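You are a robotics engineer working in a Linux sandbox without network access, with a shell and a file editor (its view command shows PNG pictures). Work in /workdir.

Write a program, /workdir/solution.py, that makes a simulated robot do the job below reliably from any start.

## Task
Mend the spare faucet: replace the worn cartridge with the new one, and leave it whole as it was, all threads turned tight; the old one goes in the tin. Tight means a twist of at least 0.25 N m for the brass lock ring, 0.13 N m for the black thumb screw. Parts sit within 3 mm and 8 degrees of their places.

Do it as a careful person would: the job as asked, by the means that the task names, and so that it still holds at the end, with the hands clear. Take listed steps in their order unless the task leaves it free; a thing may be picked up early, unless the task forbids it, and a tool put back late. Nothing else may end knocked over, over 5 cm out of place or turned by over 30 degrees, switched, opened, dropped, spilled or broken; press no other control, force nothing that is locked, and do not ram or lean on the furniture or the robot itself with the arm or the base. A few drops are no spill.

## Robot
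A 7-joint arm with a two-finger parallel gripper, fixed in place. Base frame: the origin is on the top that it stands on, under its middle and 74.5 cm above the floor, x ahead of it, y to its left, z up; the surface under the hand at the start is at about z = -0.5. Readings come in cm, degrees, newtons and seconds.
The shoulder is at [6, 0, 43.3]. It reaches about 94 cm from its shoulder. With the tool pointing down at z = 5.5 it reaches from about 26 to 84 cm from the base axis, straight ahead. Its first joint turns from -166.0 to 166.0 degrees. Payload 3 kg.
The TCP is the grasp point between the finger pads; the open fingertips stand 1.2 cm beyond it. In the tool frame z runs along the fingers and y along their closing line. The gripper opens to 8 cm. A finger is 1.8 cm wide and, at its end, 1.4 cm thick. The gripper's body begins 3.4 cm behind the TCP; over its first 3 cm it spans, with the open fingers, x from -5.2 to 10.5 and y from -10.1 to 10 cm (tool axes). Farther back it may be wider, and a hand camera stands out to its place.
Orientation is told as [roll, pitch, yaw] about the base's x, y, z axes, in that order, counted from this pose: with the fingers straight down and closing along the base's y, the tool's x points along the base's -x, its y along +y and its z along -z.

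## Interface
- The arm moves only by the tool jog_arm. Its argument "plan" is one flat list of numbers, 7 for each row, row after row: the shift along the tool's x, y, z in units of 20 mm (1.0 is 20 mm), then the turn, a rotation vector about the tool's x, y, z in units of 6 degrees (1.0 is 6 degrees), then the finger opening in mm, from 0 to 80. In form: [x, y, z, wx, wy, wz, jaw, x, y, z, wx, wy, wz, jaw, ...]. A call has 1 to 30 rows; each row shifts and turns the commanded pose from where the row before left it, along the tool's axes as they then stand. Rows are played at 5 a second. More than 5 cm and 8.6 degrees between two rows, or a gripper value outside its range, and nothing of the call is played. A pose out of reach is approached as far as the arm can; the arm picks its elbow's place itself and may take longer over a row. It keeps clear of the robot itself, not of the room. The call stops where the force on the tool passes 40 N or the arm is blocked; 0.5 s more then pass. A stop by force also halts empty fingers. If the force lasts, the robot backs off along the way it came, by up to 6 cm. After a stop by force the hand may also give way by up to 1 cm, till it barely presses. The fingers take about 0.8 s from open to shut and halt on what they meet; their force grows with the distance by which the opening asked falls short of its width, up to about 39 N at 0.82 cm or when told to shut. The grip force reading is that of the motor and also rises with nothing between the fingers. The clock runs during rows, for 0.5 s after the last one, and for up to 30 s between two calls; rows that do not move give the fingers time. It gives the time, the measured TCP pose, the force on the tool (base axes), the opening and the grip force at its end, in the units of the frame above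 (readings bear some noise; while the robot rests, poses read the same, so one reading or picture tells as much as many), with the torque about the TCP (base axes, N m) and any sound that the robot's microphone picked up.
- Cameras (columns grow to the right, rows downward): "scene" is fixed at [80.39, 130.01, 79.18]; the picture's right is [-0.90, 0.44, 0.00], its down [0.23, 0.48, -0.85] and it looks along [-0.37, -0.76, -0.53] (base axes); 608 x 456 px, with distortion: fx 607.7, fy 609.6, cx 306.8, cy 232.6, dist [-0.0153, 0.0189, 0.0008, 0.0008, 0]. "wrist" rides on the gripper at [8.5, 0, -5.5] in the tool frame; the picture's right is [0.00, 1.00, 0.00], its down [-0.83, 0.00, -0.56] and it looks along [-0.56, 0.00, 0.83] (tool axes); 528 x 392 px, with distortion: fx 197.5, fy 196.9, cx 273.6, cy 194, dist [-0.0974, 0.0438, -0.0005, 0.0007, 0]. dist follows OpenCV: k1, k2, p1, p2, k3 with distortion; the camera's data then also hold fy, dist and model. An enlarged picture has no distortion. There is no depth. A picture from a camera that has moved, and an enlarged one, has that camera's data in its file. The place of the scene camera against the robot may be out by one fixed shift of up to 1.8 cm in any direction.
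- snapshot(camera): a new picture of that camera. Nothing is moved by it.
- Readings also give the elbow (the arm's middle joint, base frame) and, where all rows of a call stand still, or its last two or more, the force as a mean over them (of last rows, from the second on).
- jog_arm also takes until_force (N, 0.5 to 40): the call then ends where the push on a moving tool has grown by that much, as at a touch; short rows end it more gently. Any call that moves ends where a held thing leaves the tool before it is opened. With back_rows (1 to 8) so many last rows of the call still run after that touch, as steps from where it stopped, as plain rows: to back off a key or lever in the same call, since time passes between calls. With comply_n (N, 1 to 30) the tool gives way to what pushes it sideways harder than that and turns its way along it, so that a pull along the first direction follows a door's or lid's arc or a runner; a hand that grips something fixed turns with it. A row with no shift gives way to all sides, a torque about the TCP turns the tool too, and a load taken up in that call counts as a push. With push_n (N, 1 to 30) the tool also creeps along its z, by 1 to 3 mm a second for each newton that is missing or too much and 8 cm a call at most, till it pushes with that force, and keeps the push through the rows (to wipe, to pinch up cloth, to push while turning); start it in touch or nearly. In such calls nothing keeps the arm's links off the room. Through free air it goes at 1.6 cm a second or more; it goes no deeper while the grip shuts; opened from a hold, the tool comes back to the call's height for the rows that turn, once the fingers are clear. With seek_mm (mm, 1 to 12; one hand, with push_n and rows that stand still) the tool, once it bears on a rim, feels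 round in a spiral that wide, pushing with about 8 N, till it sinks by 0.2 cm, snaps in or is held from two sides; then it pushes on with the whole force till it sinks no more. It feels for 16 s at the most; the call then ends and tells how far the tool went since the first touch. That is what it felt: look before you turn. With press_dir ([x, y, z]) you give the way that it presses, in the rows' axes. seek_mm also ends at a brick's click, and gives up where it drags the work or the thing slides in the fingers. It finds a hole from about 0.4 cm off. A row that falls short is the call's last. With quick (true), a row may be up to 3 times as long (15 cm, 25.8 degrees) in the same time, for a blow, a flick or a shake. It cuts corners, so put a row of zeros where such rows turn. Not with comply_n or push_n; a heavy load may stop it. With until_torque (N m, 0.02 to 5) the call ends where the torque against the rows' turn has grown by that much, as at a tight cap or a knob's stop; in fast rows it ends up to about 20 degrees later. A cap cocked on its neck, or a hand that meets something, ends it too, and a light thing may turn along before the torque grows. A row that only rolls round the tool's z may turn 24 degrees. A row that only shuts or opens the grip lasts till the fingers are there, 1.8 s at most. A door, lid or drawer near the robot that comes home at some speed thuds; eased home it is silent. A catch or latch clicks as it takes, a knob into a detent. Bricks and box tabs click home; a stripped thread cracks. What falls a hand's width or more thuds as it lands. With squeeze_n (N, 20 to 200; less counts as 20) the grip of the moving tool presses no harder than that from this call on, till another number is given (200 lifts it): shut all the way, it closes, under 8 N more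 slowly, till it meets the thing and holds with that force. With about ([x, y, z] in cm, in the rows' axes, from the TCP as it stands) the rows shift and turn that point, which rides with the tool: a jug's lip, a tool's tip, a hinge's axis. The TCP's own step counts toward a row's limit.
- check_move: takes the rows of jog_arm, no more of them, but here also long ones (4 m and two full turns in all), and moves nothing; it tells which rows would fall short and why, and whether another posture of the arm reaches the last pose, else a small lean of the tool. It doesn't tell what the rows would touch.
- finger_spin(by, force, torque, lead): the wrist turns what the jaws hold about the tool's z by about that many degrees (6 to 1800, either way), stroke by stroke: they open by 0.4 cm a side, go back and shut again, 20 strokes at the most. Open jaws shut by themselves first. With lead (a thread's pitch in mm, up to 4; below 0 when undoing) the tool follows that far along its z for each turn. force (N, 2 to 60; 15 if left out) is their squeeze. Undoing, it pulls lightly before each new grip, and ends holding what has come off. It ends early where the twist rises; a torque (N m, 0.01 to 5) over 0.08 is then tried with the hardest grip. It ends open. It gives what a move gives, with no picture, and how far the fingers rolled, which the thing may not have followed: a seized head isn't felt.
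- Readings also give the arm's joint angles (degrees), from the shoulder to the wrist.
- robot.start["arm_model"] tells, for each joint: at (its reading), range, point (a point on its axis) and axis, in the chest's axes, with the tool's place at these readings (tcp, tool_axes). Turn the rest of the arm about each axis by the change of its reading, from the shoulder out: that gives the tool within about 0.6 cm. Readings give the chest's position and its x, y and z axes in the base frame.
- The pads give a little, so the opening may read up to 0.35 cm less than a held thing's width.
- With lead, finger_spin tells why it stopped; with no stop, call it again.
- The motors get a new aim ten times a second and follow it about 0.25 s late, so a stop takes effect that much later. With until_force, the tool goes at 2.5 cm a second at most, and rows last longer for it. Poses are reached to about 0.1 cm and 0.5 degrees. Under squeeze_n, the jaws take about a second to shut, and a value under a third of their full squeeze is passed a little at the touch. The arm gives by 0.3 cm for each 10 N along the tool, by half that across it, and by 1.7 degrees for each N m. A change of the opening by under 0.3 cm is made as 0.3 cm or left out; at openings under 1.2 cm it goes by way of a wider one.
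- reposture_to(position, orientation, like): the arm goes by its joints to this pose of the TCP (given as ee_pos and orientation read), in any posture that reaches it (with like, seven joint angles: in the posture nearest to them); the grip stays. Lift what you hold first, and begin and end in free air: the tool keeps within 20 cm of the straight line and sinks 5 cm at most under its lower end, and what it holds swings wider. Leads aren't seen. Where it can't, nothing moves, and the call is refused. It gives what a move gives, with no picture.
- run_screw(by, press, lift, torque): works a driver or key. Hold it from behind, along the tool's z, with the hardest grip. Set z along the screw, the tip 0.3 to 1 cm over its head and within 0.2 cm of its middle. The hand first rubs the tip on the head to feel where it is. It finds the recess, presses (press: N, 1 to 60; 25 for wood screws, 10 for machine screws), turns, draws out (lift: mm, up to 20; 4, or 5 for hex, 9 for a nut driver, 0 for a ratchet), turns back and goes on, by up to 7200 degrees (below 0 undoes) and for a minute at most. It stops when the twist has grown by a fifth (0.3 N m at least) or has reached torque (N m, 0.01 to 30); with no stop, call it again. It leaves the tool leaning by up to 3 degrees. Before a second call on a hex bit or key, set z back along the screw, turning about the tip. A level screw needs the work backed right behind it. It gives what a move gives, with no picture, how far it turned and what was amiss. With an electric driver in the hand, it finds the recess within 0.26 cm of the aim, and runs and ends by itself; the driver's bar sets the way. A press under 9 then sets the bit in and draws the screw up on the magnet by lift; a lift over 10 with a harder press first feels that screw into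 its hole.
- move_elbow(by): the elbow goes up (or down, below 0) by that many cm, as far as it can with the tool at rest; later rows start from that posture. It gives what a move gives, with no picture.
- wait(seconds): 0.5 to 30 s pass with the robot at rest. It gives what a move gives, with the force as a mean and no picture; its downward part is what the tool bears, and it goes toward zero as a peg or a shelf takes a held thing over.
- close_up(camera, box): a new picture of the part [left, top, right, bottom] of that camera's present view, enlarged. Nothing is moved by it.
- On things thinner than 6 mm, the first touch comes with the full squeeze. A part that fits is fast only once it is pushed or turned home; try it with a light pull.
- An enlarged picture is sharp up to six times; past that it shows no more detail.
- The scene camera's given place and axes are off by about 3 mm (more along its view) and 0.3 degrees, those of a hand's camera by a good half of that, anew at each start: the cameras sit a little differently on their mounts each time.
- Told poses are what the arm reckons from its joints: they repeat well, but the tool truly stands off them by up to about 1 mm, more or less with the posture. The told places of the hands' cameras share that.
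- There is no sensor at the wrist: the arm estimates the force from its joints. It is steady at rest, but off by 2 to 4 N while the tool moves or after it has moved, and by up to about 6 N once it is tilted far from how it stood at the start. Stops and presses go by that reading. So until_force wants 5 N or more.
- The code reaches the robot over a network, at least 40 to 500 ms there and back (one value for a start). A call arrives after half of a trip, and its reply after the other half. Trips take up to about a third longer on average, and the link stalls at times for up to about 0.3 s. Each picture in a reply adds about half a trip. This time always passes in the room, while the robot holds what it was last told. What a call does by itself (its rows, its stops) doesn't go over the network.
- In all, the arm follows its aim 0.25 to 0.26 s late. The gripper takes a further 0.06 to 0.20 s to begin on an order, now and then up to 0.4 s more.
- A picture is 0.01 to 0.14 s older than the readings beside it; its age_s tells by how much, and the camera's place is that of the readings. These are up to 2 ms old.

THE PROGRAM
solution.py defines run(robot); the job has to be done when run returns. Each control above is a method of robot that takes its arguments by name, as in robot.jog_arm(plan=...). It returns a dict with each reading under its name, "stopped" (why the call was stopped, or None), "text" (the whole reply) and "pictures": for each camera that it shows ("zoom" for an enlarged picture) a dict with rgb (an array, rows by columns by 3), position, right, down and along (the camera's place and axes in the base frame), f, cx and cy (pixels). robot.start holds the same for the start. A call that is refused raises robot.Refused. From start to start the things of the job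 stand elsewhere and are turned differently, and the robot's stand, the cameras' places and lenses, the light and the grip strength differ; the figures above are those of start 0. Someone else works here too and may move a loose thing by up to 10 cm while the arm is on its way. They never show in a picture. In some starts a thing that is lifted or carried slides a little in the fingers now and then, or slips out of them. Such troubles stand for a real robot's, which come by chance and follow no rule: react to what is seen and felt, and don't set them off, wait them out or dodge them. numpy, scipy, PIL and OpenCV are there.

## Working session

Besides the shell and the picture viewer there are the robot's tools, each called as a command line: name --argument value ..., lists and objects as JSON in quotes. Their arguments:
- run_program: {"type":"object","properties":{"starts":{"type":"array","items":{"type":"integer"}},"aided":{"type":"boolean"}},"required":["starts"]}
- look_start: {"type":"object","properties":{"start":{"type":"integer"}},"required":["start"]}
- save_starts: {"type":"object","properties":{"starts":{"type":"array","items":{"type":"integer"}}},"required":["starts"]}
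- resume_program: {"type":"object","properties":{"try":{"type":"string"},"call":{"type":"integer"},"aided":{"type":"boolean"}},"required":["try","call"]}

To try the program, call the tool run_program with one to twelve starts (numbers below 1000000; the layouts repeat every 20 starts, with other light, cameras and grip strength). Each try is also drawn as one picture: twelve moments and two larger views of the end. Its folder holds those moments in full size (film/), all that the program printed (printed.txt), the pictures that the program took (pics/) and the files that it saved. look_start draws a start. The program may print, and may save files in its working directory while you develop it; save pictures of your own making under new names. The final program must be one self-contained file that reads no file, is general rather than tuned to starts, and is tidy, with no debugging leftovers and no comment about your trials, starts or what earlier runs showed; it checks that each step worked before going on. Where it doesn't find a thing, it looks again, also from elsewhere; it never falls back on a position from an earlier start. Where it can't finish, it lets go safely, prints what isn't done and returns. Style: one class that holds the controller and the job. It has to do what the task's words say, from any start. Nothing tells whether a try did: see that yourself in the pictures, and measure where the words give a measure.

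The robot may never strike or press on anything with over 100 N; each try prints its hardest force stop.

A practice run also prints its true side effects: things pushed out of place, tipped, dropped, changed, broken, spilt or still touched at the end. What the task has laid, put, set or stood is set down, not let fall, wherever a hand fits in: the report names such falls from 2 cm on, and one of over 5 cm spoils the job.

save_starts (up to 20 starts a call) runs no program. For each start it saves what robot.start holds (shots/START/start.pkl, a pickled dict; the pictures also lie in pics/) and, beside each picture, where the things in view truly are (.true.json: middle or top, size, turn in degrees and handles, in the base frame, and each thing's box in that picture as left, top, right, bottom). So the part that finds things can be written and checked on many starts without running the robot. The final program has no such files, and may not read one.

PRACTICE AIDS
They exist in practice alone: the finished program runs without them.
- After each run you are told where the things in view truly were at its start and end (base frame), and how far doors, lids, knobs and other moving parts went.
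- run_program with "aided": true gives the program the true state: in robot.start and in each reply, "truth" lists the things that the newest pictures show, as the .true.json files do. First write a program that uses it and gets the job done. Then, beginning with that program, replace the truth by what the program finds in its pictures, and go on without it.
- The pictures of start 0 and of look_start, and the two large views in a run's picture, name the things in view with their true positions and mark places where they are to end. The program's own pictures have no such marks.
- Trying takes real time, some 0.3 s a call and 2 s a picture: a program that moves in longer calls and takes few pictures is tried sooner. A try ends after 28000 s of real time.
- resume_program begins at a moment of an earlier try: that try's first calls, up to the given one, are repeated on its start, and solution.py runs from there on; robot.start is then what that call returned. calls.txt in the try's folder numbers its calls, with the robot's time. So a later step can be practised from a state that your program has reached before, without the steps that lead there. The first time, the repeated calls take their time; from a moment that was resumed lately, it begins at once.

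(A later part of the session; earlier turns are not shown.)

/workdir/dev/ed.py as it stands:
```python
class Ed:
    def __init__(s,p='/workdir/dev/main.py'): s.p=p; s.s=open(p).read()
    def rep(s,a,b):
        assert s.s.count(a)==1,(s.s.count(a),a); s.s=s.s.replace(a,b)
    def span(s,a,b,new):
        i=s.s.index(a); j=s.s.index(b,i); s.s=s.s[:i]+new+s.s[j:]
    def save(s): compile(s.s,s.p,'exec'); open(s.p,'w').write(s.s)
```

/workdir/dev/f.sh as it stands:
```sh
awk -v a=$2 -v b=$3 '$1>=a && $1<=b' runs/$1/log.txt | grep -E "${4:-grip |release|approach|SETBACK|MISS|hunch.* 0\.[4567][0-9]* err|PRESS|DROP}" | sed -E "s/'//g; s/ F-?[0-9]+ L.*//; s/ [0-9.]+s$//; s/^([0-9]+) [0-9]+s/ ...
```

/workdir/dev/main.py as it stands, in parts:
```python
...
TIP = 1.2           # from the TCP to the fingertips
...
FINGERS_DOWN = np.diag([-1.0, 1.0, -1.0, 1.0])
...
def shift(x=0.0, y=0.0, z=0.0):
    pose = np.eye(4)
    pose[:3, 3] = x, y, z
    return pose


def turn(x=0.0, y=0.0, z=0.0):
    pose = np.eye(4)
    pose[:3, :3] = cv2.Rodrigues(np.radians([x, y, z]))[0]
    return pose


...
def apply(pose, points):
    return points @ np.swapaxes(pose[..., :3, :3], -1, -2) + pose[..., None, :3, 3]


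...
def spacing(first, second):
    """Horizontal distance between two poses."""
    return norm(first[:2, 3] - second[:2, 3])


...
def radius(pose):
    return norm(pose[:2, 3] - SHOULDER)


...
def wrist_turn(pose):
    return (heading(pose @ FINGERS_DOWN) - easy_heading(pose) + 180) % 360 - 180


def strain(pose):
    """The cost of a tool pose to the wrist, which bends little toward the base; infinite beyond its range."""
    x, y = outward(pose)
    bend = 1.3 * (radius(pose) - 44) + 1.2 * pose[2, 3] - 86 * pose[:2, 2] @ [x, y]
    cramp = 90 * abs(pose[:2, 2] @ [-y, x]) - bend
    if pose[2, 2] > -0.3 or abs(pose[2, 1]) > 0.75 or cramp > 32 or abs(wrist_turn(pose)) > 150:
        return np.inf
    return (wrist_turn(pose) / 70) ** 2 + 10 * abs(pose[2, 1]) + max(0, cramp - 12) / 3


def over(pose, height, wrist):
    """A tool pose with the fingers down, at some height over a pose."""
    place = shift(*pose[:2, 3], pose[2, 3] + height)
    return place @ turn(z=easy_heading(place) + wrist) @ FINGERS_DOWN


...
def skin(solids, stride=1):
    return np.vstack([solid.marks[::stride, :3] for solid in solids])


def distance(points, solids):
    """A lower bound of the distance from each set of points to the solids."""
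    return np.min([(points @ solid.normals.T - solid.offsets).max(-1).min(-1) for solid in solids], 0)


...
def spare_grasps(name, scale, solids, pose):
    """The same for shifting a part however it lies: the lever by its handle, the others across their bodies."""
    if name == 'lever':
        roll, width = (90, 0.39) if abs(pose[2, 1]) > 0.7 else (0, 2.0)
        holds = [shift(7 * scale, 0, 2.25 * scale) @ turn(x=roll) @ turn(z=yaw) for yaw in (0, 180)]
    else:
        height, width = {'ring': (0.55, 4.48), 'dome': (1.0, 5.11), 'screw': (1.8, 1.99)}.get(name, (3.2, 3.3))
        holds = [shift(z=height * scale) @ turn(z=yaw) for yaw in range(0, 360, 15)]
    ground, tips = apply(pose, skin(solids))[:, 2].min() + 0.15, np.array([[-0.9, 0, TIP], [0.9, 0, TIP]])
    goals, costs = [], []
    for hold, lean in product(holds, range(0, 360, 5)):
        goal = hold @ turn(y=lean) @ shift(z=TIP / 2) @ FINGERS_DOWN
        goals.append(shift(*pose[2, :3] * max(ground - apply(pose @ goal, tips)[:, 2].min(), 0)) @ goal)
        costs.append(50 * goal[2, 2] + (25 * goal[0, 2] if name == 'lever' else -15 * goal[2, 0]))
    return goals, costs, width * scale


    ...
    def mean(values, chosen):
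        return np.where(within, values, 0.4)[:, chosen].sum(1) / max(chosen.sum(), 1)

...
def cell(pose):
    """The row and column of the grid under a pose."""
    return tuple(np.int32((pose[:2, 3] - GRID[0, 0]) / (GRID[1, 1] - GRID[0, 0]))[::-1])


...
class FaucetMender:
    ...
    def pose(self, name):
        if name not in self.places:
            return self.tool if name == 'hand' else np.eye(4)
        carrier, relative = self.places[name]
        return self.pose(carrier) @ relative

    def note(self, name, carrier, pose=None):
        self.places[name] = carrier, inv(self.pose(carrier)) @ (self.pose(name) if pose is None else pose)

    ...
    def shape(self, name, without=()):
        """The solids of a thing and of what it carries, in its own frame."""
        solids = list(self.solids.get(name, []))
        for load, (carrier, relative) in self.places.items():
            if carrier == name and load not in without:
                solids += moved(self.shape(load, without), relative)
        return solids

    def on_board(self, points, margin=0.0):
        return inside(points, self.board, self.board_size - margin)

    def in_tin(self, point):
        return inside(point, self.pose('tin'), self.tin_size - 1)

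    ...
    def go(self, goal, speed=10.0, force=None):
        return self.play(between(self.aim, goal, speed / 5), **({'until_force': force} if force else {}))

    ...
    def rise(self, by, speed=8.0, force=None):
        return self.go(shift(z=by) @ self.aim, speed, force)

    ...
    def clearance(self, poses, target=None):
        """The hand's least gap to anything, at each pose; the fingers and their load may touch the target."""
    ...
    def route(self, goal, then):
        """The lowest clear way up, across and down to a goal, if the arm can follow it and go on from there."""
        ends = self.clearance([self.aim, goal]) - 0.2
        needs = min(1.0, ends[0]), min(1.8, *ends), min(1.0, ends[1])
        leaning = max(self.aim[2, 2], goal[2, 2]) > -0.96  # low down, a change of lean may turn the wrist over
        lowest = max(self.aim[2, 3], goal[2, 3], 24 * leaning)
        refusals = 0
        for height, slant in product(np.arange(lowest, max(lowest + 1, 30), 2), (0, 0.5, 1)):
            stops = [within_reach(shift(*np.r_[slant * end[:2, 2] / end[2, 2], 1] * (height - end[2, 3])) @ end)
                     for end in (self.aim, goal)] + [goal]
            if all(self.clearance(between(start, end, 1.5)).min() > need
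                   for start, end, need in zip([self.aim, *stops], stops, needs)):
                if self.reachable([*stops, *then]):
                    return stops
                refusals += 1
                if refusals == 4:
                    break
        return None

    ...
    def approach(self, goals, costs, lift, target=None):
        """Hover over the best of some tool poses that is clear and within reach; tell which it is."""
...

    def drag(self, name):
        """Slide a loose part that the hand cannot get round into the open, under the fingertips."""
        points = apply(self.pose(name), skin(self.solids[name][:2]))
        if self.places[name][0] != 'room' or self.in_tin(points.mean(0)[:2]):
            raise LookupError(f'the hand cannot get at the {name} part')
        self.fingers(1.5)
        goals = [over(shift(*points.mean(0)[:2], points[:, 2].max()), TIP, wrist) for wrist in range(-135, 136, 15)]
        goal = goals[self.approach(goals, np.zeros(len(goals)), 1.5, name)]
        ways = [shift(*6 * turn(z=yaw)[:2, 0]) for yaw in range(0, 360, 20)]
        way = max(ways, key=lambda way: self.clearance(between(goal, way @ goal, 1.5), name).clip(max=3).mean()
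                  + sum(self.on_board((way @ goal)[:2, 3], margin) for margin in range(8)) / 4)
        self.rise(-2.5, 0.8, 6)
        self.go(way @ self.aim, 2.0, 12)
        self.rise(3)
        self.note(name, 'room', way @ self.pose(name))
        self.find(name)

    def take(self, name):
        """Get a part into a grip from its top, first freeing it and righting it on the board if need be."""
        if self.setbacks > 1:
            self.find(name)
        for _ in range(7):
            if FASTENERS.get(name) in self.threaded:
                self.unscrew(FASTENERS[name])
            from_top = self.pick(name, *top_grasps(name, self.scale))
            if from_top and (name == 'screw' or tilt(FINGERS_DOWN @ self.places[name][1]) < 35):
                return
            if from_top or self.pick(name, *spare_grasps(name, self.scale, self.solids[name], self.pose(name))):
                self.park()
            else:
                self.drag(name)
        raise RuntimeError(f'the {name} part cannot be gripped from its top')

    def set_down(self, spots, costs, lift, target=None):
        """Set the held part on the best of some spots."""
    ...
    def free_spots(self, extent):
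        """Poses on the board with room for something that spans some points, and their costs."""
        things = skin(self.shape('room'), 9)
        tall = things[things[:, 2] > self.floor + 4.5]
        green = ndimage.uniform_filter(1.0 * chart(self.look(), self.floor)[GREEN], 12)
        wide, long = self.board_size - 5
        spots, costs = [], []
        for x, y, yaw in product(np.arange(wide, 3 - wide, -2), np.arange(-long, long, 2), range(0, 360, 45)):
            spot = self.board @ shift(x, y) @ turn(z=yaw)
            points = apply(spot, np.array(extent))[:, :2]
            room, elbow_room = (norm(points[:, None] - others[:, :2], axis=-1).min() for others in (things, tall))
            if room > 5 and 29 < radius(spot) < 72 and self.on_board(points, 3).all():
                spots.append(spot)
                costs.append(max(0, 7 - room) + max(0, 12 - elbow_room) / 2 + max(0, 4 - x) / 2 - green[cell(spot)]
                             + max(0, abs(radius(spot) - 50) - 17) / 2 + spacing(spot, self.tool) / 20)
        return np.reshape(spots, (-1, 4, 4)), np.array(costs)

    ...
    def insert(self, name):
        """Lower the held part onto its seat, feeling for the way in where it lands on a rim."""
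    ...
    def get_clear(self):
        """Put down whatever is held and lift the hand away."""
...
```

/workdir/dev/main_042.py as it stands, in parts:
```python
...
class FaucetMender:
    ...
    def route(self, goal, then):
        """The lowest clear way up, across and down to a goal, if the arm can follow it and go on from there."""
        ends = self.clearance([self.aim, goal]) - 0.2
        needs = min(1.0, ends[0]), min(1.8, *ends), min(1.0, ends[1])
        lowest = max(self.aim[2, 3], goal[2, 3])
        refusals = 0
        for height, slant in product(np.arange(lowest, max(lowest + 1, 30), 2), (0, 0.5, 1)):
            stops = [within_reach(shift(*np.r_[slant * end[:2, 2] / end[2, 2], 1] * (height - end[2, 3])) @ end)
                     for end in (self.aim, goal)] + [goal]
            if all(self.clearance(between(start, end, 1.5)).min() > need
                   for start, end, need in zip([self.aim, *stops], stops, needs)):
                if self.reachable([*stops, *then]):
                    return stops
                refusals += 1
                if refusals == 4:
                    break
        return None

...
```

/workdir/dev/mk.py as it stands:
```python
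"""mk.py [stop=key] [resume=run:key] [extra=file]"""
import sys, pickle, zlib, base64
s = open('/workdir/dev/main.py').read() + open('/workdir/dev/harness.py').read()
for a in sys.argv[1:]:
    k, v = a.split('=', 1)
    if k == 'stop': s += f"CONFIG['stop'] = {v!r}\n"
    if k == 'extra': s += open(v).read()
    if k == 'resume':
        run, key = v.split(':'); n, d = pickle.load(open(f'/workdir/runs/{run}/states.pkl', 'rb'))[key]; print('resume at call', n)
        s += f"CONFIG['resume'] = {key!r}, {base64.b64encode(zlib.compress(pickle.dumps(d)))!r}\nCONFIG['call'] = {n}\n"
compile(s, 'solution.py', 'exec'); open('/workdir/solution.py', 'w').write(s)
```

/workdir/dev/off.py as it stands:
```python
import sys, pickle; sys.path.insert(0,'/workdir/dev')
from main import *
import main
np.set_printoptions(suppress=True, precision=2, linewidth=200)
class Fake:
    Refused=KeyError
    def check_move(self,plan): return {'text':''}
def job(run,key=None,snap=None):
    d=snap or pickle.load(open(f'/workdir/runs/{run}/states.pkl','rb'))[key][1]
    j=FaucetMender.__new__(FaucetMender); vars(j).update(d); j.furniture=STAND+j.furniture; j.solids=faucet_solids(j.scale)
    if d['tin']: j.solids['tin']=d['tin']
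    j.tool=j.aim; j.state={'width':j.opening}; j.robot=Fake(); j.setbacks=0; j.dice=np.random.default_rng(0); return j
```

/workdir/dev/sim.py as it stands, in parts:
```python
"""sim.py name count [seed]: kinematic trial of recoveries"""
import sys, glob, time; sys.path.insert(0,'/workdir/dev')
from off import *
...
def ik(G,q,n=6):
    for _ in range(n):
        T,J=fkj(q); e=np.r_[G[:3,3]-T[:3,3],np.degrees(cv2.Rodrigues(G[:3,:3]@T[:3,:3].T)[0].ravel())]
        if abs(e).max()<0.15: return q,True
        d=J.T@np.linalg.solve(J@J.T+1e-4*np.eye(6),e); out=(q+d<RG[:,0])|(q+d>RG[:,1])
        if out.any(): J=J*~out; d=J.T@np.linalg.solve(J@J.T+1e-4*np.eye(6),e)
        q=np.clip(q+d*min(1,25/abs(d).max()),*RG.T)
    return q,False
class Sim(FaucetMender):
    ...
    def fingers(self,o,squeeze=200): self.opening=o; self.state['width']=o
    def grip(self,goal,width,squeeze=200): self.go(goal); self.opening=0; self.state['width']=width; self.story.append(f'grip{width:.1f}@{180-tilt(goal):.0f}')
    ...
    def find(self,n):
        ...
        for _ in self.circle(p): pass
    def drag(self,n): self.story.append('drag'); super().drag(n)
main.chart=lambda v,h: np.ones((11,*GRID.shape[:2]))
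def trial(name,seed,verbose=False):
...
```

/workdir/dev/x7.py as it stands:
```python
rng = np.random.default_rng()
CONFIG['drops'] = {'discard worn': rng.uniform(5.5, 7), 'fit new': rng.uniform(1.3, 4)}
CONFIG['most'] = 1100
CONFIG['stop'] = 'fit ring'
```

```bash
cd /workdir && cat > /tmp/e.py <<'E'
import sys; sys.path.insert(0,'/workdir/dev')
from ed import Ed
e=Ed()
e.rep(".get(name, (3.2, 3.3))",".get(name, (5.3, 2.3))")
e.rep("""        leaning = max(self.aim[2, 2], goal[2, 2]) > -0.96  # low down, a change of lean may turn the wrist over
        lowest = max(self.aim[2, 3], goal[2, 3], 24 * leaning)
""","""        lowest = max(self.aim[2, 3], goal[2, 3])
        if max(self.aim[2, 2], goal[2, 2]) > -0.96:  # low and near the base, a change of lean turns the wrist over
            lowest = max(lowest, 55 - max(31, min(radius(self.aim), radius(goal))))
""")
e.rep('''    """The cost of a tool pose to the wrist, which bends little toward the base; infinite beyond its range."""
''','''    """The cost of a tool pose to the wrist, which bends little toward the base; infinite beyond the arm's range."""
''')
e.rep("""    if pose[2, 2] > -0.3 or abs(pose[2, 1]) > 0.75 or cramp > 32 or abs(wrist_turn(pose)) > 150:
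""","""    stretch = radius(pose) - 28 * pose[:2, 2] @ [x, y]
    if pose[2, 2] > -0.3 or abs(pose[2, 1]) > 0.75 or cramp > 32 or stretch > 80 or abs(wrist_turn(pose)) > 150:
""")
e.rep("""        wide, long = self.board_size - 5
""","""        wide, long = self.board_size - 3.1
""")
e.rep("np.arange(wide, 3 - wide, -2), np.arange(-long, long, 2)","np.arange(wide, -wide, -2), np.arange(-long, long, 2)")
e.rep("""            if room > 5 and 29 < radius(spot) < 72 and self.on_board(points, 3).all():
                spots.append(spot)
                costs.append(max(0, 7 - room) + max(0, 12 - elbow_room) / 2 + max(0, 4 - x) / 2 - green[cell(spot)]
                             + max(0, abs(radius(spot) - 50) - 17) / 2 + spacing(spot, self.tool) / 20)
""","""            if room > 3.2 and 29 < radius(spot) < 76 and self.on_board(points, 3).all():
                spots.append(spot)
                costs.append(np.interp(room, [3, 5, 7], [10, 2, 0]) + max(0, 12 - elbow_room) / 2 - green[cell(spot)]
                             + 8 * ~self.on_board(spot[:2, 3], 5) + max(0, 4 - x) / 2
                             + max(0, abs(radius(spot) - 50) - 17) / 2 + spacing(spot, self.tool) / 20)
""")
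e.span("    def drag(self","    def take(",'''    def drag(self, name):
        """Slide a loose part that the hand cannot get round into the open, under the fingertips."""
        points = apply(self.pose(name), skin(self.solids[name]))
        if self.places[name][0] != 'room' or self.in_tin(points.mean(0)[:2]):
            raise LookupError(f'the hand cannot get at the {name} part')
        pieces = [apply(self.pose(name), skin([solid])) for solid in self.solids[name][:4]]
        tops = [shift(*piece.mean(0)[:2], piece[:, 2].max()) for piece in pieces]
        goals = [over(top, TIP, wrist) for top, wrist in product(tops, range(-135, 136, 15))]
        self.fingers(1.0)
        goal = goals[self.approach(goals, [4 * spacing(goal, shift(*points.mean(0))) for goal in goals], 1.5, name)]
        others = self.shape('room', [name]) + self.furniture

        def merit(way):
            gaps = np.minimum(distance(apply(way, points), others), 3 * self.clearance(way @ goal, name))
            return gaps.min() + gaps.mean() + 3 * self.on_board(apply(way, points)[..., :2], 1).mean()

        ways = [np.array([shift(*step * turn(z=yaw)[:2, 0]) for step in range(1, 7)]) for yaw in range(0, 360, 20)]
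        way = max(ways, key=merit)[-1]
        self.rise(-2.5, 0.8, 7)
        self.go(way @ self.aim, 2.0, 15)
        self.rise(3)
        self.note(name, 'room', way @ self.pose(name))
        self.find(name)

''')
e.save()
E
python3 /tmp/e.py; cat > dev/s2.sh <<'E'
export OMP_NUM_THREADS=1; timeout 560 python3 dev/sim.py $1 $2 > /tmp/s1.txt 2>&1 & timeout 560 python3 dev/sim.py $1 $2 $2 > /tmp/s2.txt 2>&1; wait
cat /tmp/s1.txt /tmp/s2.txt > /tmp/s.txt; echo "$1: $(grep -c ^OK /tmp/s.txt) ok of $(grep -c . /tmp/s.txt), grips $(grep -o grip /tmp/s.txt | wc -l) drags $(grep -o drag /tmp/s.txt | wc -l)"; grep -v "^OK" /tmp/s.txt | cut -c1-170
E
bash dev/s2.sh new 30
cat > /tmp/c.py <<'E'
import sys; sys.path.insert(0,'dev')
from sim import *
for z in (3,15):
  for lean,side in ((0,0),(20,0),(35,0),(50,0),(-30,0),(-55,0),(0,30),(0,55)):
    q=np.array([0,30,0,110,0,50,0.]); best=0
    for r in np.arange(50,95,1):
        p=shift(6+r,0,z)@turn(x=side,y=lean)@FINGERS_DOWN; q2,ok=ik(p,q,40)
        if ok: q=q2; best=r
    print(z,lean,side,best,round(best-28*p[0,2]),end=' | ')
  print()
E
python3 /tmp/c.py
```

```text
new: 55 ok of 60, grips 140 drags 37
BAD 8 042_start5 [11.  3.] r44 drag !no clear way within re drag !no clear way within re 0 1s
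BAD 11 044_start11 [13. -0.] r51 drag !no clear way within re drag !no clear way within re 0 1s
BAD 25 041_start54 [12. -2.] r54 drag !no clear way within re drag !no clear way within re 0 1s
BAD 40 042_start6 [8. 1.] r50 drag !no clear way within re drag !no clear way within re 0 1s
BAD 52 044_start8 [ 8. -2.] r61 grip1.0@38 !there is no place for  set90@38 drag !the hand cannot get at 1 66s
3 0 0 78 78 | 3 20 0 71 81 | 3 35 0 65 81 | 3 50 0 58 79 | 3 -30 0 84 70 | 3 -55 0 84 61 | 3 0 30 76 76 | 3 0 55 73 73 | 
15 0 0 80 80 | 15 20 0 73 83 | 15 35 0 67 83 | 15 50 0 61 82 | 15 -30 0 88 74 | 15 -55 0 90 67 | 15 0 30 79 79 | 15 0 55 77 77 | /workdir/dev/sim.py:18: RuntimeWarning: divide by zero encountered in scalar divide
  q=np.clip(q+d*min(1,25/abs(d).max()),*RG.T)
```

```bash
cd /workdir && cat > /tmp/e.py <<'E'
import sys; sys.path.insert(0,'/workdir/dev')
from ed import Ed
e=Ed()
e.rep("stretch > 80","stretch > 81")
e.rep("""        goals = [over(top, TIP, wrist) for top, wrist in product(tops, range(-135, 136, 15))]
        self.fingers(1.0)
        goal = goals[self.approach(goals, [4 * spacing(goal, shift(*points.mean(0))) for goal in goals], 1.5, name)]
""","""        goals = [over(top, 0, wrist) @ turn(y=lean) @ shift(z=-TIP)
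                 for top, wrist, lean in product(tops, range(-135, 136, 15), (0, 30, -30))]
        costs = [4 * spacing(goal, shift(*points.mean(0))) + 60 * goal[2, 2] for goal in goals]
        self.fingers(1.0)
        goal = goals[self.approach(goals, costs, 1.5, name)]
""")
e.rep("""        self.rise(-2.5, 0.8, 7)
""","""        self.go(shift(z=-1) @ goal, 0.8, 7)
""")
e.save()
E
python3 /tmp/e.py; for n in new dome ring; do bash dev/s2.sh $n 25; done
```

```text
new: 50 ok of 50, grips 127 drags 28
dome: 45 ok of 50, grips 118 drags 13
BAD 4 042_start6 [ 8. -1.] r51 drag !no clear way within re drag !no clear way within re 0 1s
BAD 11 041_start54 [9. 2.] r51 drag !no clear way within re drag !no clear way within re 0 1s
BAD 25 041_start54 [ 2. 12.] r42 grip5.0@10 !out of reach [ 55.24   11 5s
BAD 27 042_start4 [10.  1.] r58 drag !no clear way within re drag !no clear way within re 0 1s
BAD 37 042_start4 [ 7. -2.] r60 drag !no clear way within re drag !no clear way within re 0 1s
ring: 44 ok of 50, grips 117 drags 17
BAD 11 044_start11 [9. 2.] r49 drag !no clear way within re drag !no clear way within re 0 1s
BAD 27 042_start4 [10.  1.] r58 drag !no clear way within re drag !no clear way within re 0 1s
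BAD 28 044_start18 [7. 2.] r51 drag !no clear way within re drag !no clear way within re 0 1s
BAD 31 044_start2 [8. 3.] r55 drag !out of reach [ 43.74   drag !out of reach [ 43.68   2 2s
BAD 36 041_start48 [10. -7.] r66 !out of reach [35.75 88 !out of reach [35.75 88 10 1s
BAD 39 041_start54 [7. 8.] r44 grip4.4@10 set180@10 grip4.4@25 set105@50 !out of reach [ -8.26   !out of reach [ -7.26   20 8s
```

```bash
cd /workdir && for n in lever screw worn; do bash dev/s2.sh $n 15; done
```

```text
lever: 27 ok of 30, grips 94 drags 28
BAD 18 042_start5 [11.  7.] r40 grip2.1@0 set180@0 grip2.1@15 set180@15 grip2.1@15 set180@15 grip2.1@15 set180@15 grip2.1@15 set180@15 grip2.1@15 set180@15 grip2.1@15 set
BAD 24 041_start48 [ -1. -21.] r79 drag !no clear way within re drag !no clear way within re 128 6s
BAD 25 041_start54 [8. 2.] r50 grip2.0@45 !there is no place for  set180@45 drag !the hand cannot get at 1 36s
screw: 25 ok of 30, grips 76 drags 21
BAD 0 042_start19 [7. 2.] r57 drag !no clear way within re drag !no clear way within re 0 1s
BAD 10 041_start55 [ 8. -3.] r58 drag !no clear way within re drag !no clear way within re 0 1s
BAD 11 041_start54 [9. 2.] r51 drag !no clear way within re drag !no clear way within re 0 1s
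BAD 19 042_start17 [ 8. -5.] r61 drag drag grip2.0@33 !there is no place for  set90@33 drag !the hand cannot get at 137 25s
BAD 25 041_start54 [11. -1.] r53 drag !no clear way within re drag !no clear way within re 0 1s
worn: 30 ok of 30, grips 81 drags 24
```

```bash
cd /workdir && cat > /tmp/c.py <<'E'
import sys,traceback; sys.path.insert(0,'dev')
from sim import *
for n,s in (('dome',25),('ring',31),('ring',36),('ring',39)):
    j,step=trial(n,s,True)
    for j.setbacks in range(3):
        try:
            if j.setbacks: j.get_clear()
            step(n); print('ok'); break
        except j.troubles as e: print(n,s,str(e)[:75],[f.name for f in traceback.extract_tb(e.__traceback__)][2:],j.state['joint angles'].round(),j.aim[:3,3].round(),round(radius(j.aim)))
E
python3 /tmp/c.py 2>&1 | cut -c1-260
```

```text
dome 25 out of reach [ 55.24  98.67 -10.68  23.87 -29.73 108.76 -39.02] ['take', 'park', 'set_down', 'go', 'play'] [ 52.  89.   1.  39. -40. 106. -34.] [54. 38.  4.] 61
dome 25 out of reach [ 57.62  96.73 -17.3   29.03 -22.75 105.64 -39.05] ['rise', 'go', 'play'] [ 52.  89.   1.  39. -40. 106. -34.] [54. 38.  4.] 61
dome 25 out of reach [ 57.62  96.73 -17.3   29.03 -22.75 105.64 -39.06] ['rise', 'go', 'play'] [ 52.  89.   1.  39. -40. 106. -34.] [54. 38.  4.] 61
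ring 31 out of reach [ 43.74  49.86  -5.86 133.48  -5.78 -32.98   8.42] ['take', 'drag', 'drag', 'go', 'play'] [ 29.  52.  11. 131.  12. -33. -16.] [49. 34.  5.] 54
ring 31 out of reach [ 43.68  49.88  -5.78 133.47  -5.68 -32.99   8.31] ['take', 'drag', 'drag', 'go', 'play'] [ 29.  52.  11. 131.  12. -33. -16.] [49. 34.  5.] 54
ring 31 out of reach [ 43.71  49.85  -5.82 133.49  -5.73 -32.98   8.37] ['take', 'drag', 'drag', 'go', 'play'] [ 29.  51.  12. 131.  12. -33. -17.] [49. 34.  5.] 54
ring 36 out of reach [35.75 88.08  8.44 28.96 19.87 94.54 10.08] ['take', 'pick', 'reach', 'approach', 'travel', 'go', 'play'] [ 37.  58.   2.  52.  27. 101.  12.] [53. 50. 28.] 68
ring 36 out of reach [35.75 88.08  8.44 28.96 19.87 94.54 10.08] ['take', 'pick', 'reach', 'approach', 'travel', 'go', 'play'] [ 37.  58.   2.  52.  27. 101.  12.] [53. 50. 28.] 68
ok
ring 39 out of reach [ -8.26   1.21  22.78 173.91   2.15   0.05  -7.38] ['take', 'pick', 'reach', 'approach', 'travel', 'go', 'play'] [ -8. -29.  30. 174.  29.  31. -25.] [36.  8. 27.] 31
ring 39 out of reach [ -7.26   1.19  22.07 173.92   3.11   0.06  -8.05] ['take', 'pick', 'reach', 'approach', 'travel', 'go', 'play'] [ -7. -29.  29. 174.  28.  30. -24.] [36.  8. 27.] 31
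ring 39 out of reach [ -7.8    1.2   22.46 173.92   2.59   0.05  -7.69] ['take', 'pick', 'reach', 'approach', 'travel', 'go', 'play'] [ -5. -29.  26. 174.  26.  30. -23.] [36.  8. 27.] 31
```

```bash
cd /workdir && cat > /tmp/e.py <<'E'
import sys; sys.path.insert(0,'/workdir/dev')
from ed import Ed
e=Ed()
e.rep("+ max(0, cramp - 12) / 3\n","+ max(0, cramp - 12) / 3 + 2 * max(0, stretch - 76)\n")
e.rep("""            costs = [spacing(spot, self.pose('tin')) + 2 * max(0, radius(spot) - 76) for spot in spots]
            self.set_down(spots, costs, 5, 'tin')
""","""            self.set_down(spots, [spacing(spot, self.pose('tin')) for spot in spots], 5, 'tin')
""")
e.rep('''    def grip(self, goal, width, squeeze=200):''','''    def grip(self, goal, width, squeeze=200):''')
e.rep("""        if abs(self.state['width'] - width) > 0.25:
""","""        if abs(self.state['width'] - width) > (0.25 if goal[2, 2] < -0.9 else 0.45):
""")
e.save()
E
python3 /tmp/e.py; bash dev/s2.sh new 10; python3 dev/mk.py extra=dev/x7.py
```

```text
new: 20 ok of 20, grips 51 drags 12
```

run_program --starts '[7,8,9,10,12,14,20,21,23,24,25,36]' --aided true

```text
start 7: the program ran to its end; ended at 765 s after 427 calls; force stops 0; side effects: none; picture: runs/045_start7/film.png
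truly, at the start (base frame, cm): new cartridge middle [42.2, 12.8, 4.3], turned 106.0 degrees; tap lever middle [50.6, 25.5, 13.9], turned -143.0 degrees; chrome dome middle [52.6, 22.9, 11.1], turned -143.0 degrees; black thumb screw middle [52.6, 22.9, 14.6], turned 8.0 degrees; scrap top [63.1, 42.0, 1.2], turned -143.0 degrees; spare faucet middle [50.7, 25.4, 5.8], turned -143.0 degrees; tap parts board middle [49.4, 27.1, 0.3], turned -143.0 degrees
truly, at the end (base frame, cm): new cartridge middle [52.6, 22.8, 10.5], turned 126.0 degrees; tap lever middle [35.9, 26.2, 2.2], turned 171.0 degrees; brass lock ring middle [50.7, 39.7, 1.6], turned 98.0 degrees; chrome dome middle [26.8, 21.8, 2.2], turned -143.0 degrees; black thumb screw middle [35.3, 23.0, 2.7], turned -120.0 degrees; worn cartridge middle [63.2, 42.2, 4.7], turned -99.0 degrees; scrap top [63.1, 42.0, 1.2], turned -143.0 degrees; spare faucet middle [50.7, 25.3, 5.8], turned -144.0 degrees; tap parts board middle [49.4, 27.1, 0.3], turned -143.0 degrees; tap leaflet middle [67.6, 2.3, 13.1], turned -155.0 degrees; tin middle [63.1, 42.0, 2.0], turned -143.0 degrees

start 8: the program ran to its end; ended at 732 s after 406 calls; force stops 0; side effects: none; picture: runs/045_start8/film.png
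truly, at the start (base frame, cm): new cartridge middle [33.9, 27.0, 4.3], turned 116.0 degrees; tap lever middle [48.2, 40.5, 14.2], turned -139.0 degrees; chrome dome middle [50.4, 38.0, 11.2], turned -139.0 degrees; black thumb screw middle [50.4, 38.0, 14.7], turned -139.0 degrees; scrap top [59.7, 58.5, 1.1], turned -139.0 degrees; spare faucet middle [48.3, 40.4, 5.8], turned -139.0 degrees; tap parts board middle [46.9, 42.1, 0.2], turned -139.0 degrees
truly, at the end (base frame, cm): new cartridge middle [50.4, 38.0, 10.7], turned 41.0 degrees; tap lever middle [23.8, 34.5, 2.1], turned 130.0 degrees; brass lock ring middle [46.2, 54.2, 1.6], turned -8.0 degrees; chrome dome middle [35.4, 39.2, 2.1], turned 177.0 degrees; black thumb screw middle [21.2, 32.3, 2.6], turned 55.0 degrees; worn cartridge middle [58.0, 57.3, 4.7], turned -49.0 degrees; scrap top [59.7, 58.5, 1.1], turned -139.0 degrees; spare faucet middle [48.3, 40.4, 5.8], turned -139.0 degrees; tap parts board middle [46.9, 42.1, 0.2], turned -139.0 degrees; tap leaflet middle [65.3, 21.0, 12.9], turned -139.0 degrees; tin middle [59.7, 58.5, 2.1], turned -139.0 degrees

start 9: the program ran to its end; ended at 1828 s after 885 calls; force stops 0; side effects: bt worn was dropped, not set down; picture: runs/045_start9/film.png
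truly, at the start (base frame, cm): new cartridge middle [28.6, -1.7, 3.9], turned 163.0 degrees; tap lever middle [46.3, 8.6, 13.2], turned -169.0 degrees; chrome dome middle [46.8, 5.5, 10.3], turned -169.0 degrees; black thumb screw middle [46.8, 5.5, 13.7], turned -169.0 degrees; scrap top [65.0, 17.8, 0.8], turned -169.0 degrees; tap leaflet middle [47.9, -19.5, 13.0], turned -172.0 degrees; spare faucet middle [46.3, 8.4, 5.3], turned -169.0 degrees; tap parts board middle [45.9, 10.5, 0.0], turned -169.0 degrees
truly, at the end (base frame, cm): new cartridge middle [46.9, 5.5, 9.8], turned -170.0 degrees; tap lever middle [34.2, 13.5, 1.4], turned 6.0 degrees; brass lock ring middle [61.5, 5.7, 1.3], turned -90.0 degrees; chrome dome middle [52.8, 20.6, 1.8], turned 146.0 degrees; worn cartridge middle [62.2, 15.3, 4.2], turned 152.0 degrees; scrap top [65.1, 17.9, 0.8], turned -169.0 degrees; spare faucet middle [46.3, 8.4, 5.3], turned -170.0 degrees; tap parts board middle [45.9, 10.5, 0.0], turned -169.0 degrees; tap leaflet middle [47.9, -19.5, 13.0], turned -172.0 degrees; tin middle [65.1, 17.9, 1.7], turned -169.0 degrees

start 10: the program ran to its end; ended at 1344 s after 639 calls; force stops 0; side effects: none; picture: runs/045_start10/film.png
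truly, at the start (base frame, cm): new cartridge middle [11.0, 34.8, 3.6], turned -148.0 degrees; tap lever middle [8.9, 48.4, 13.5], turned -102.0 degrees; chrome dome middle [12.3, 47.7, 10.6], turned -102.0 degrees; black thumb screw middle [12.3, 47.7, 14.2], turned -110.0 degrees; scrap top [7.5, 70.6, 0.4], turned -102.0 degrees; spare faucet middle [9.1, 48.3, 5.1], turned -102.0 degrees; tap parts board middle [6.9, 48.8, -0.5], turned -102.0 degrees
truly, at the end (base frame, cm): new cartridge middle [12.2, 47.7, 10.1], turned -102.0 degrees; tap lever middle [-3.9, 32.7, 1.4], turned -57.0 degrees; brass lock ring middle [2.2, 60.6, 0.8], turned -102.0 degrees; chrome dome middle [-3.7, 43.1, 1.4], turned -147.0 degrees; black thumb screw middle [-1.1, 34.6, 1.9], turned -102.0 degrees; worn cartridge middle [7.7, 70.7, 4.0], turned 35.0 degrees; scrap top [7.5, 70.8, 0.4], turned -101.0 degrees; spare faucet middle [9.1, 48.3, 5.1], turned -102.0 degrees; tap parts board middle [6.9, 48.8, -0.5], turned -102.0 degrees; tap leaflet middle [32.7, 36.3, 12.5], turned -104.0 degrees; tin middle [7.5, 70.8, 1.3], turned -101.0 degrees

start 12: the program ran to its end; ended at 2114 s after 1101 calls; force stops 0; side effects: bt worn on the floor; bt worn was dropped, not set down; picture: runs/045_start12/film.png
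truly, at the start (base frame, cm): new cartridge middle [17.0, 26.5, 3.7], turned -163.0 degrees; tap lever middle [16.2, 44.2, 13.0], turned -101.0 degrees; chrome dome middle [19.4, 43.6, 10.2], turned -101.0 degrees; black thumb screw middle [19.4, 43.6, 13.7], turned -38.0 degrees; scrap top [14.3, 65.0, 0.6], turned -101.0 degrees; spare faucet middle [16.4, 44.2, 5.1], turned -101.0 degrees; tap parts board middle [14.2, 44.6, -0.2], turned -101.0 degrees; tin middle [14.3, 65.0, 1.5], turned -101.0 degrees
truly, at the end (base frame, cm): new cartridge middle [17.0, 26.5, 3.7], turned -163.0 degrees; tap lever middle [2.2, 30.4, 1.5], turned -12.0 degrees; brass lock ring middle [24.1, 58.5, 1.0], turned -29.0 degrees; chrome dome middle [6.9, 53.9, 1.6], turned -146.0 degrees; black thumb screw middle [2.8, 33.6, 2.0], turned -104.0 degrees; scrap top [14.2, 65.0, 0.6], turned -101.0 degrees; spare faucet middle [16.4, 44.2, 5.1], turned -101.0 degrees; tap parts board middle [14.2, 44.6, -0.2], turned -101.0 degrees; tin middle [14.2, 65.0, 1.5], turned -101.0 degrees; tap leaflet middle [40.1, 34.8, 12.4], turned -97.0 degrees

start 14: the program ran to its end; ended at 2157 s after 1101 calls; force stops 0; side effects: bt worn was dropped, not set down; picture: runs/045_start14/film.png
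truly, at the start (base frame, cm): new cartridge middle [46.0, 16.6, 3.7], turned -3.0 degrees; tap lever middle [54.0, 21.9, 13.1], turned -145.0 degrees; chrome dome middle [55.9, 19.3, 10.3], turned -145.0 degrees; black thumb screw middle [55.9, 19.3, 13.8], turned 174.0 degrees; scrap top [68.2, 39.0, 0.6], turned -145.0 degrees; spare faucet middle [54.1, 21.8, 5.2], turned -145.0 degrees; tap parts board middle [52.9, 23.5, -0.2], turned -145.0 degrees; tin middle [68.2, 39.0, 1.5], turned -145.0 degrees; tap leaflet middle [69.1, -2.4, 13.7], turned -154.0 degrees
truly, at the end (base frame, cm): new cartridge middle [46.0, 16.6, 3.7], turned -3.0 degrees; tap lever middle [36.5, 23.2, 1.6], turned 124.0 degrees; brass lock ring middle [36.0, 13.1, 1.1], turned 143.0 degrees; chrome dome middle [54.4, 35.8, 1.6], turned -100.0 degrees; black thumb screw middle [33.8, 21.4, 2.1], turned -131.0 degrees; worn cartridge middle [61.0, 33.8, 1.8], turned -176.0 degrees; scrap top [68.2, 39.0, 0.6], turned -145.0 degrees; tin middle [68.2, 39.0, 1.5], turned -145.0 degrees; spare faucet middle [54.1, 21.7, 5.2], turned -145.0 degrees; tap parts board middle [52.9, 23.5, -0.2], turned -145.0 degrees; tap leaflet middle [69.1, -2.4, 13.7], turned -154.0 degrees

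start 20: the program ran to its end; ended at 2082 s after 1101 calls; force stops 0; side effects: bt worn was dropped, not set down; picture: runs/045_start20/film.png
truly, at the start (base frame, cm): new cartridge middle [30.3, 18.6, 4.0], turned -57.0 degrees; tap lever middle [36.9, 33.5, 13.9], turned -138.0 degrees; chrome dome middle [39.1, 31.0, 10.9], turned -138.0 degrees; black thumb screw middle [39.1, 31.0, 14.4], turned -138.0 degrees; scrap top [48.4, 51.6, 0.9], turned -138.0 degrees; tap leaflet middle [51.2, 8.4, 13.4], turned -136.0 degrees; spare faucet middle [37.0, 33.4, 5.5], turned -138.0 degrees
truly, at the end (base frame, cm): new cartridge middle [30.3, 18.6, 4.0], turned -57.0 degrees; tap lever middle [18.5, 29.2, 1.8], turned -93.0 degrees; brass lock ring middle [36.8, 47.8, 1.3], turned 144.0 degrees; chrome dome middle [23.4, 36.1, 1.9], turned 178.0 degrees; black thumb screw middle [21.9, 29.0, 2.4], turned -90.0 degrees; worn cartridge middle [41.8, 44.8, 2.1], turned -169.0 degrees; scrap top [48.4, 51.6, 0.9], turned -138.0 degrees; spare faucet middle [37.0, 33.3, 5.5], turned -139.0 degrees; tap parts board middle [35.5, 35.0, 0.0], turned -138.0 degrees; tin middle [48.4, 51.6, 1.8], turned -138.0 degrees; tap leaflet middle [51.2, 8.4, 13.4], turned -136.0 degrees

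start 21: the program ran to its end; ended at 1202 s after 677 calls; force stops 0; side effects: none; picture: runs/045_start21/film.png
truly, at the start (base frame, cm): new cartridge middle [21.2, 30.7, 3.5], turned -32.0 degrees; tap lever middle [21.1, 47.2, 13.1], turned -101.0 degrees; chrome dome middle [24.3, 46.5, 10.2], turned -101.0 degrees; black thumb screw middle [24.3, 46.5, 13.7], turned 116.0 degrees; scrap top [19.2, 69.1, 0.3], turned -101.0 degrees; spare faucet middle [21.2, 47.1, 4.9], turned -101.0 degrees; tap parts board middle [19.0, 47.6, -0.5], turned -101.0 degrees
truly, at the end (base frame, cm): new cartridge middle [24.4, 46.4, 9.7], turned -12.0 degrees; tap lever middle [9.2, 37.0, 1.3], turned -147.0 degrees; brass lock ring middle [28.1, 59.7, 0.8], turned -171.0 degrees; chrome dome middle [11.6, 58.8, 1.3], turned -145.0 degrees; black thumb screw middle [11.1, 34.3, 1.8], turned -3.0 degrees; worn cartridge middle [19.2, 69.2, 3.8], turned 34.0 degrees; scrap top [19.2, 69.1, 0.3], turned -101.0 degrees; spare faucet middle [21.3, 47.0, 4.9], turned -102.0 degrees; tap parts board middle [19.0, 47.5, -0.5], turned -101.0 degrees; tap leaflet middle [46.1, 34.2, 13.0], turned -100.0 degrees; tin middle [19.2, 69.1, 1.1], turned -101.0 degrees

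start 23: the program ran to its end; ended at 2022 s after 1101 calls; force stops 0; side effects: none; picture: runs/045_start23/film.png
truly, at the start (base frame, cm): new cartridge middle [25.8, 16.5, 3.7], turned -78.0 degrees; tap lever middle [43.5, 32.7, 13.3], turned -141.0 degrees; chrome dome middle [45.5, 30.2, 10.4], turned -141.0 degrees; black thumb screw middle [45.5, 30.2, 13.8], turned -36.0 degrees; scrap top [55.4, 50.1, 0.7], turned -141.0 degrees; spare faucet middle [43.6, 32.6, 5.2], turned -141.0 degrees; tap parts board middle [42.2, 34.3, -0.2], turned -141.0 degrees; tin middle [55.4, 50.1, 1.6], turned -141.0 degrees
truly, at the end (base frame, cm): new cartridge middle [31.9, 28.3, 1.8], turned 159.0 degrees; tap lever middle [25.5, 30.2, 1.6], turned -96.0 degrees; brass lock ring middle [30.2, 36.9, 1.1], turned 78.0 degrees; chrome dome middle [42.8, 46.9, 1.6], turned 178.0 degrees; black thumb screw middle [28.8, 29.9, 2.1], turned 157.0 degrees; worn cartridge middle [55.3, 50.0, 4.1], turned -94.0 degrees; scrap top [55.5, 50.1, 0.7], turned -141.0 degrees; spare faucet middle [43.6, 32.6, 5.2], turned -141.0 degrees; tap parts board middle [42.2, 34.3, -0.2], turned -141.0 degrees; tap leaflet middle [58.8, 7.6, 12.7], turned -131.0 degrees; tin middle [55.5, 50.1, 1.6], turned -141.0 degrees

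start 24: the program ran to its end; ended at 756 s after 402 calls; force stops 0; side effects: none; picture: runs/045_start24/film.png
truly, at the start (base frame, cm): new cartridge middle [32.4, 30.0, 4.1], turned -84.0 degrees; tap lever middle [42.3, 45.1, 13.4], turned -128.0 degrees; chrome dome middle [44.8, 43.1, 10.7], turned -128.0 degrees; black thumb screw middle [44.8, 43.1, 14.1], turned -108.0 degrees; scrap top [50.3, 64.8, 1.1], turned -128.0 degrees; tap leaflet middle [64.8, 29.3, 13.9], turned -129.0 degrees; spare faucet middle [42.4, 45.0, 5.6], turned -128.0 degrees
truly, at the end (base frame, cm): new cartridge middle [44.8, 43.0, 10.2], turned -130.0 degrees; tap lever middle [22.8, 39.1, 2.0], turned 141.0 degrees; brass lock ring middle [32.4, 41.7, 1.6], turned -173.0 degrees; chrome dome middle [37.7, 57.8, 2.1], turned -173.0 degrees; black thumb screw middle [20.8, 36.5, 2.5], turned 7.0 degrees; worn cartridge middle [48.7, 62.9, 4.6], turned -84.0 degrees; scrap top [50.3, 64.8, 1.1], turned -128.0 degrees; spare faucet middle [42.5, 44.9, 5.6], turned -129.0 degrees; tap parts board middle [40.6, 46.3, 0.3], turned -128.0 degrees; tap leaflet middle [64.8, 29.3, 13.9], turned -129.0 degrees; tin middle [50.3, 64.8, 2.0], turned -128.0 degrees

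start 25: the program ran to its end; ended at 2226 s after 1101 calls; force stops 0; side effects: bt new was dropped, not set down; bt nut was dropped, not set down; bt lever was dropped, not set down; bt worn was dropped, not set down; picture: runs/045_start25/film.png
truly, at the start (base frame, cm): new cartridge middle [28.8, 1.2, 3.9], turned -175.0 degrees; tap lever middle [51.8, 4.6, 13.8], turned -176.0 degrees; chrome dome middle [52.0, 1.2, 10.9], turned -176.0 degrees; black thumb screw middle [52.0, 1.2, 14.5], turned 177.0 degrees; scrap top [71.6, 11.8, 0.6], turned -176.0 degrees; tap leaflet middle [55.1, -26.1, 13.3], turned -165.0 degrees; spare faucet middle [51.8, 4.5, 5.4], turned -176.0 degrees; tap parts board middle [51.6, 6.6, -0.2], turned -176.0 degrees
truly, at the end (base frame, cm): new cartridge middle [36.0, -18.2, 1.1], turned 84.0 degrees; tap lever middle [42.2, 11.8, 1.7], turned -169.0 degrees; brass lock ring middle [70.9, 2.5, 2.6], turned 153.0 degrees; chrome dome middle [34.1, 15.0, 1.7], turned -175.0 degrees; black thumb screw middle [47.4, -6.2, 1.5], turned -4.0 degrees; worn cartridge middle [72.1, 12.2, 4.3], turned 52.0 degrees; scrap top [72.2, 12.2, 0.6], turned -174.0 degrees; tin middle [72.2, 12.2, 1.5], turned -174.0 degrees; spare faucet middle [51.8, 4.5, 5.4], turned -176.0 degrees; tap parts board middle [51.7, 6.7, -0.2], turned -176.0 degrees

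start 36: the program ran to its end; ended at 737 s after 412 calls; force stops 0; side effects: none; picture: runs/045_start36/film.png
truly, at the start (base frame, cm): new cartridge middle [35.9, 17.4, 3.9], turned 116.0 degrees; tap lever middle [48.7, 34.4, 13.6], turned -132.0 degrees; chrome dome middle [51.1, 32.2, 10.7], turned -132.0 degrees; black thumb screw middle [51.1, 32.2, 14.2], turned 2.0 degrees; scrap top [57.9, 53.7, 0.7], turned -132.0 degrees; spare faucet middle [48.8, 34.3, 5.4], turned -132.0 degrees; tap parts board middle [47.1, 35.8, -0.1], turned -132.0 degrees
truly, at the end (base frame, cm): new cartridge middle [51.2, 32.2, 10.1], turned 47.0 degrees; tap lever middle [30.1, 31.2, 1.7], turned 138.0 degrees; brass lock ring middle [36.0, 25.9, 1.2], turned 87.0 degrees; chrome dome middle [46.0, 48.9, 1.7], turned -177.0 degrees; black thumb screw middle [27.9, 28.8, 2.2], turned -13.0 degrees; worn cartridge middle [57.8, 53.8, 4.3], turned -87.0 degrees; scrap top [57.9, 53.7, 0.7], turned -132.0 degrees; spare faucet middle [48.8, 34.3, 5.4], turned -133.0 degrees; tap parts board middle [47.1, 35.8, -0.1], turned -132.0 degrees; tin middle [57.9, 53.7, 1.7], turned -132.0 degrees; tap leaflet middle [71.1, 13.5, 13.7], turned -141.0 degrees
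```

```bash
cd /workdir && P="grip |release|SETBACK|DRAG|DROP|approach [0-9]{3}"; for s in 14 20 23; do echo "# $s"; n=$(grep DROP runs/045_start$s/log.txt | tail -1| cut -d' ' -f1); bash dev/f.sh 045_start$s $n 2000 "$P" 80 | sed -E 's/\[-?[0-9.]+, .*\]//' | head -22; done; echo "# 25";  bash dev/f.sh 045_start25 0 2000 "SETBACK|DRAG|DROP|====" 80
```

```text
# 14
299 DROP worn [ 3.3 -19.41 18.29]
299 !! SETBACK a part slipped out of the fingers [discard, set_down, approach, a
348 DRAG worn [ 6.36 -11.05 1.65]
353 approach 228 wrist -15 lean 0 gap [1.31] at [ 4.5 -11.78] r 63
399 DRAG to [ 6.26 -11.49 1.66]
401 DRAG worn [ 6.26 -11.49 1.66]
406 approach 228 wrist 0 lean 0 gap [1.71] at [ 4.36 -12.48] r 64
449 DRAG to [ 6.3 -11.38 1.64]
451 DRAG worn [ 6.3 -11.38 1.64]
456 approach 228 wrist -15 lean 0 gap [1.42] at [ 4.46 -11.95] r 64
497 DRAG to [ 6.03 -12.36 1.69]
499 DRAG worn [ 6.03 -12.36 1.69]
504 approach 228 wrist -30 lean 0 gap [1.72] at [ 4.14 -13.33] r 65
547 DRAG to [ 5.92 -12.34 1.65]
549 DRAG worn [ 5.92 -12.34 1.65]
555 approach 228 wrist -45 lean 0 gap [1.9] at [ 4.03 -13.31] r 65
600 DRAG to [ 5.72 -12.73 1.67]
602 DRAG worn [ 5.72 -12.73 1.67]
607 approach 228 wrist -30 lean 0 gap [1.15] at [ 3.76 -14. ] r 66
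653 DRAG to [ 5.55 -12.71 1.65]
655 DRAG worn [ 5.55 -12.71 1.65]
660 approach 228 wrist -45 lean 0 gap [1.31] at [ 3.59 -13.97] r 66
# 20
351 DROP worn [ 1.96 -16.32 18.76]
351 !! SETBACK a part slipped out of the fingers [discard, set_down, approach, a
402 DRAG worn [ 5.37 -10.87 1.69]
407 approach 228 wrist -60 lean 0 gap [1.28] at [ 2.71 -11.96] r 58
460 DRAG to [ 6.22 -8.61 1.71]
462 DRAG worn [ 6.22 -8.61 1.71]
467 approach 228 wrist -45 lean 0 gap [1.5] at [ 3.52 -9.77] r 56
508 DRAG to [ 6.15 -8.57 1.69]
510 DRAG worn [ 6.15 -8.57 1.69]
515 approach 228 wrist -45 lean 0 gap [1.49] at [ 3.45 -9.74] r 56
558 DRAG to [ 6.16 -8.54 1.71]
560 DRAG worn [ 6.16 -8.54 1.71]
565 approach 228 wrist -45 lean 0 gap [1.5] at [ 3.45 -9.72] r 56
608 DRAG to [ 6.15 -8.53 1.7 ]
610 DRAG worn [ 6.15 -8.53 1.7 ]
615 approach 228 wrist -45 lean 0 gap [1.5] at [ 3.44 -9.7 ] r 56
655 DRAG to [ 6.14 -8.53 1.69]
657 DRAG worn [ 6.14 -8.53 1.69]
662 approach 228 wrist -45 lean 0 gap [1.5] at [ 3.43 -9.71] r 56
703 DRAG to [ 6.13 -8.51 1.71]
705 DRAG worn [ 6.13 -8.51 1.71]
710 approach 228 wrist -45 lean 0 gap [1.5] at [ 3.42 -9.69] r 56
# 23
524 DROP new [-4.62 6.92 17.95]
524 !! SETBACK a part slipped out of the fingers [fit, insert, reach, approach, 
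566 DRAG new [ 5.33 14.76 1.71]
571 approach 228 wrist 60 lean 0 gap [1.33] at [ 1.63 12.03] r 38
613 DRAG to [ 5.32 14.78 1.75]
615 DRAG new [ 5.32 14.78 1.75]
620 approach 228 wrist 45 lean 0 gap [1.36] at [ 1.62 12.05] r 38
663 DRAG to [ 5.35 14.78 1.7 ]
665 DRAG new [ 5.35 14.78 1.7 ]
670 approach 228 wrist 45 lean 0 gap [1.33] at [ 1.64 12.05] r 38
712 DRAG to [ 5.29 14.86 1.73]
714 DRAG new [ 5.29 14.86 1.73]
719 approach 228 wrist 45 lean 0 gap [1.35] at [ 1.59 12.13] r 38
762 DRAG to [ 5.26 14.91 1.74]
764 DRAG new [ 5.26 14.91 1.74]
769 approach 228 wrist 60 lean 0 gap [1.35] at [ 1.56 12.18] r 38
813 DRAG to [ 5.26 14.95 1.7 ]
815 DRAG new [ 5.26 14.95 1.7 ]
821 approach 228 wrist 60 lean 0 gap [1.33] at [ 1.55 12.22] r 38
863 DRAG to [ 5.25 14.96 1.76]
865 DRAG new [ 5.25 14.96 1.76]
870 approach 228 wrist 45 lean 0 gap [1.36] at [ 1.56 12.23] r 38
# 25
0 ==== survey elbow [2. 2. 2.]
195 ==== remove lever elbow [-6. 10. 8.]
250 !! SETBACK a part slipped out of the fingers [remove, park, set_down, approa
329 ==== remove dome elbow [-12. 8. 1.]
352 ==== remove ring elbow [ 1. 12. 11.]
418 !! SETBACK a part slipped out of the fingers [remove, park, set_down, approa
457 ==== discard worn elbow [-9. 11. -2.]
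471 DROP worn [ 3.52 -20.2 18.8 ]
471 !! SETBACK a part slipped out of the fingers [discard, set_down, approach, a
562 ==== fit new elbow [-5. 20. 3.]
575 DROP new [-5.44 -0.24 20.48]
575 !! SETBACK a part slipped out of the fingers [fit, insert, reach, approach, 
816 !! SETBACK the new part is nowhere to be seen [fit, recover, find, search] [
1048 !! SETBACK the new part is nowhere to be seen [fit, recover, find, search] 
```

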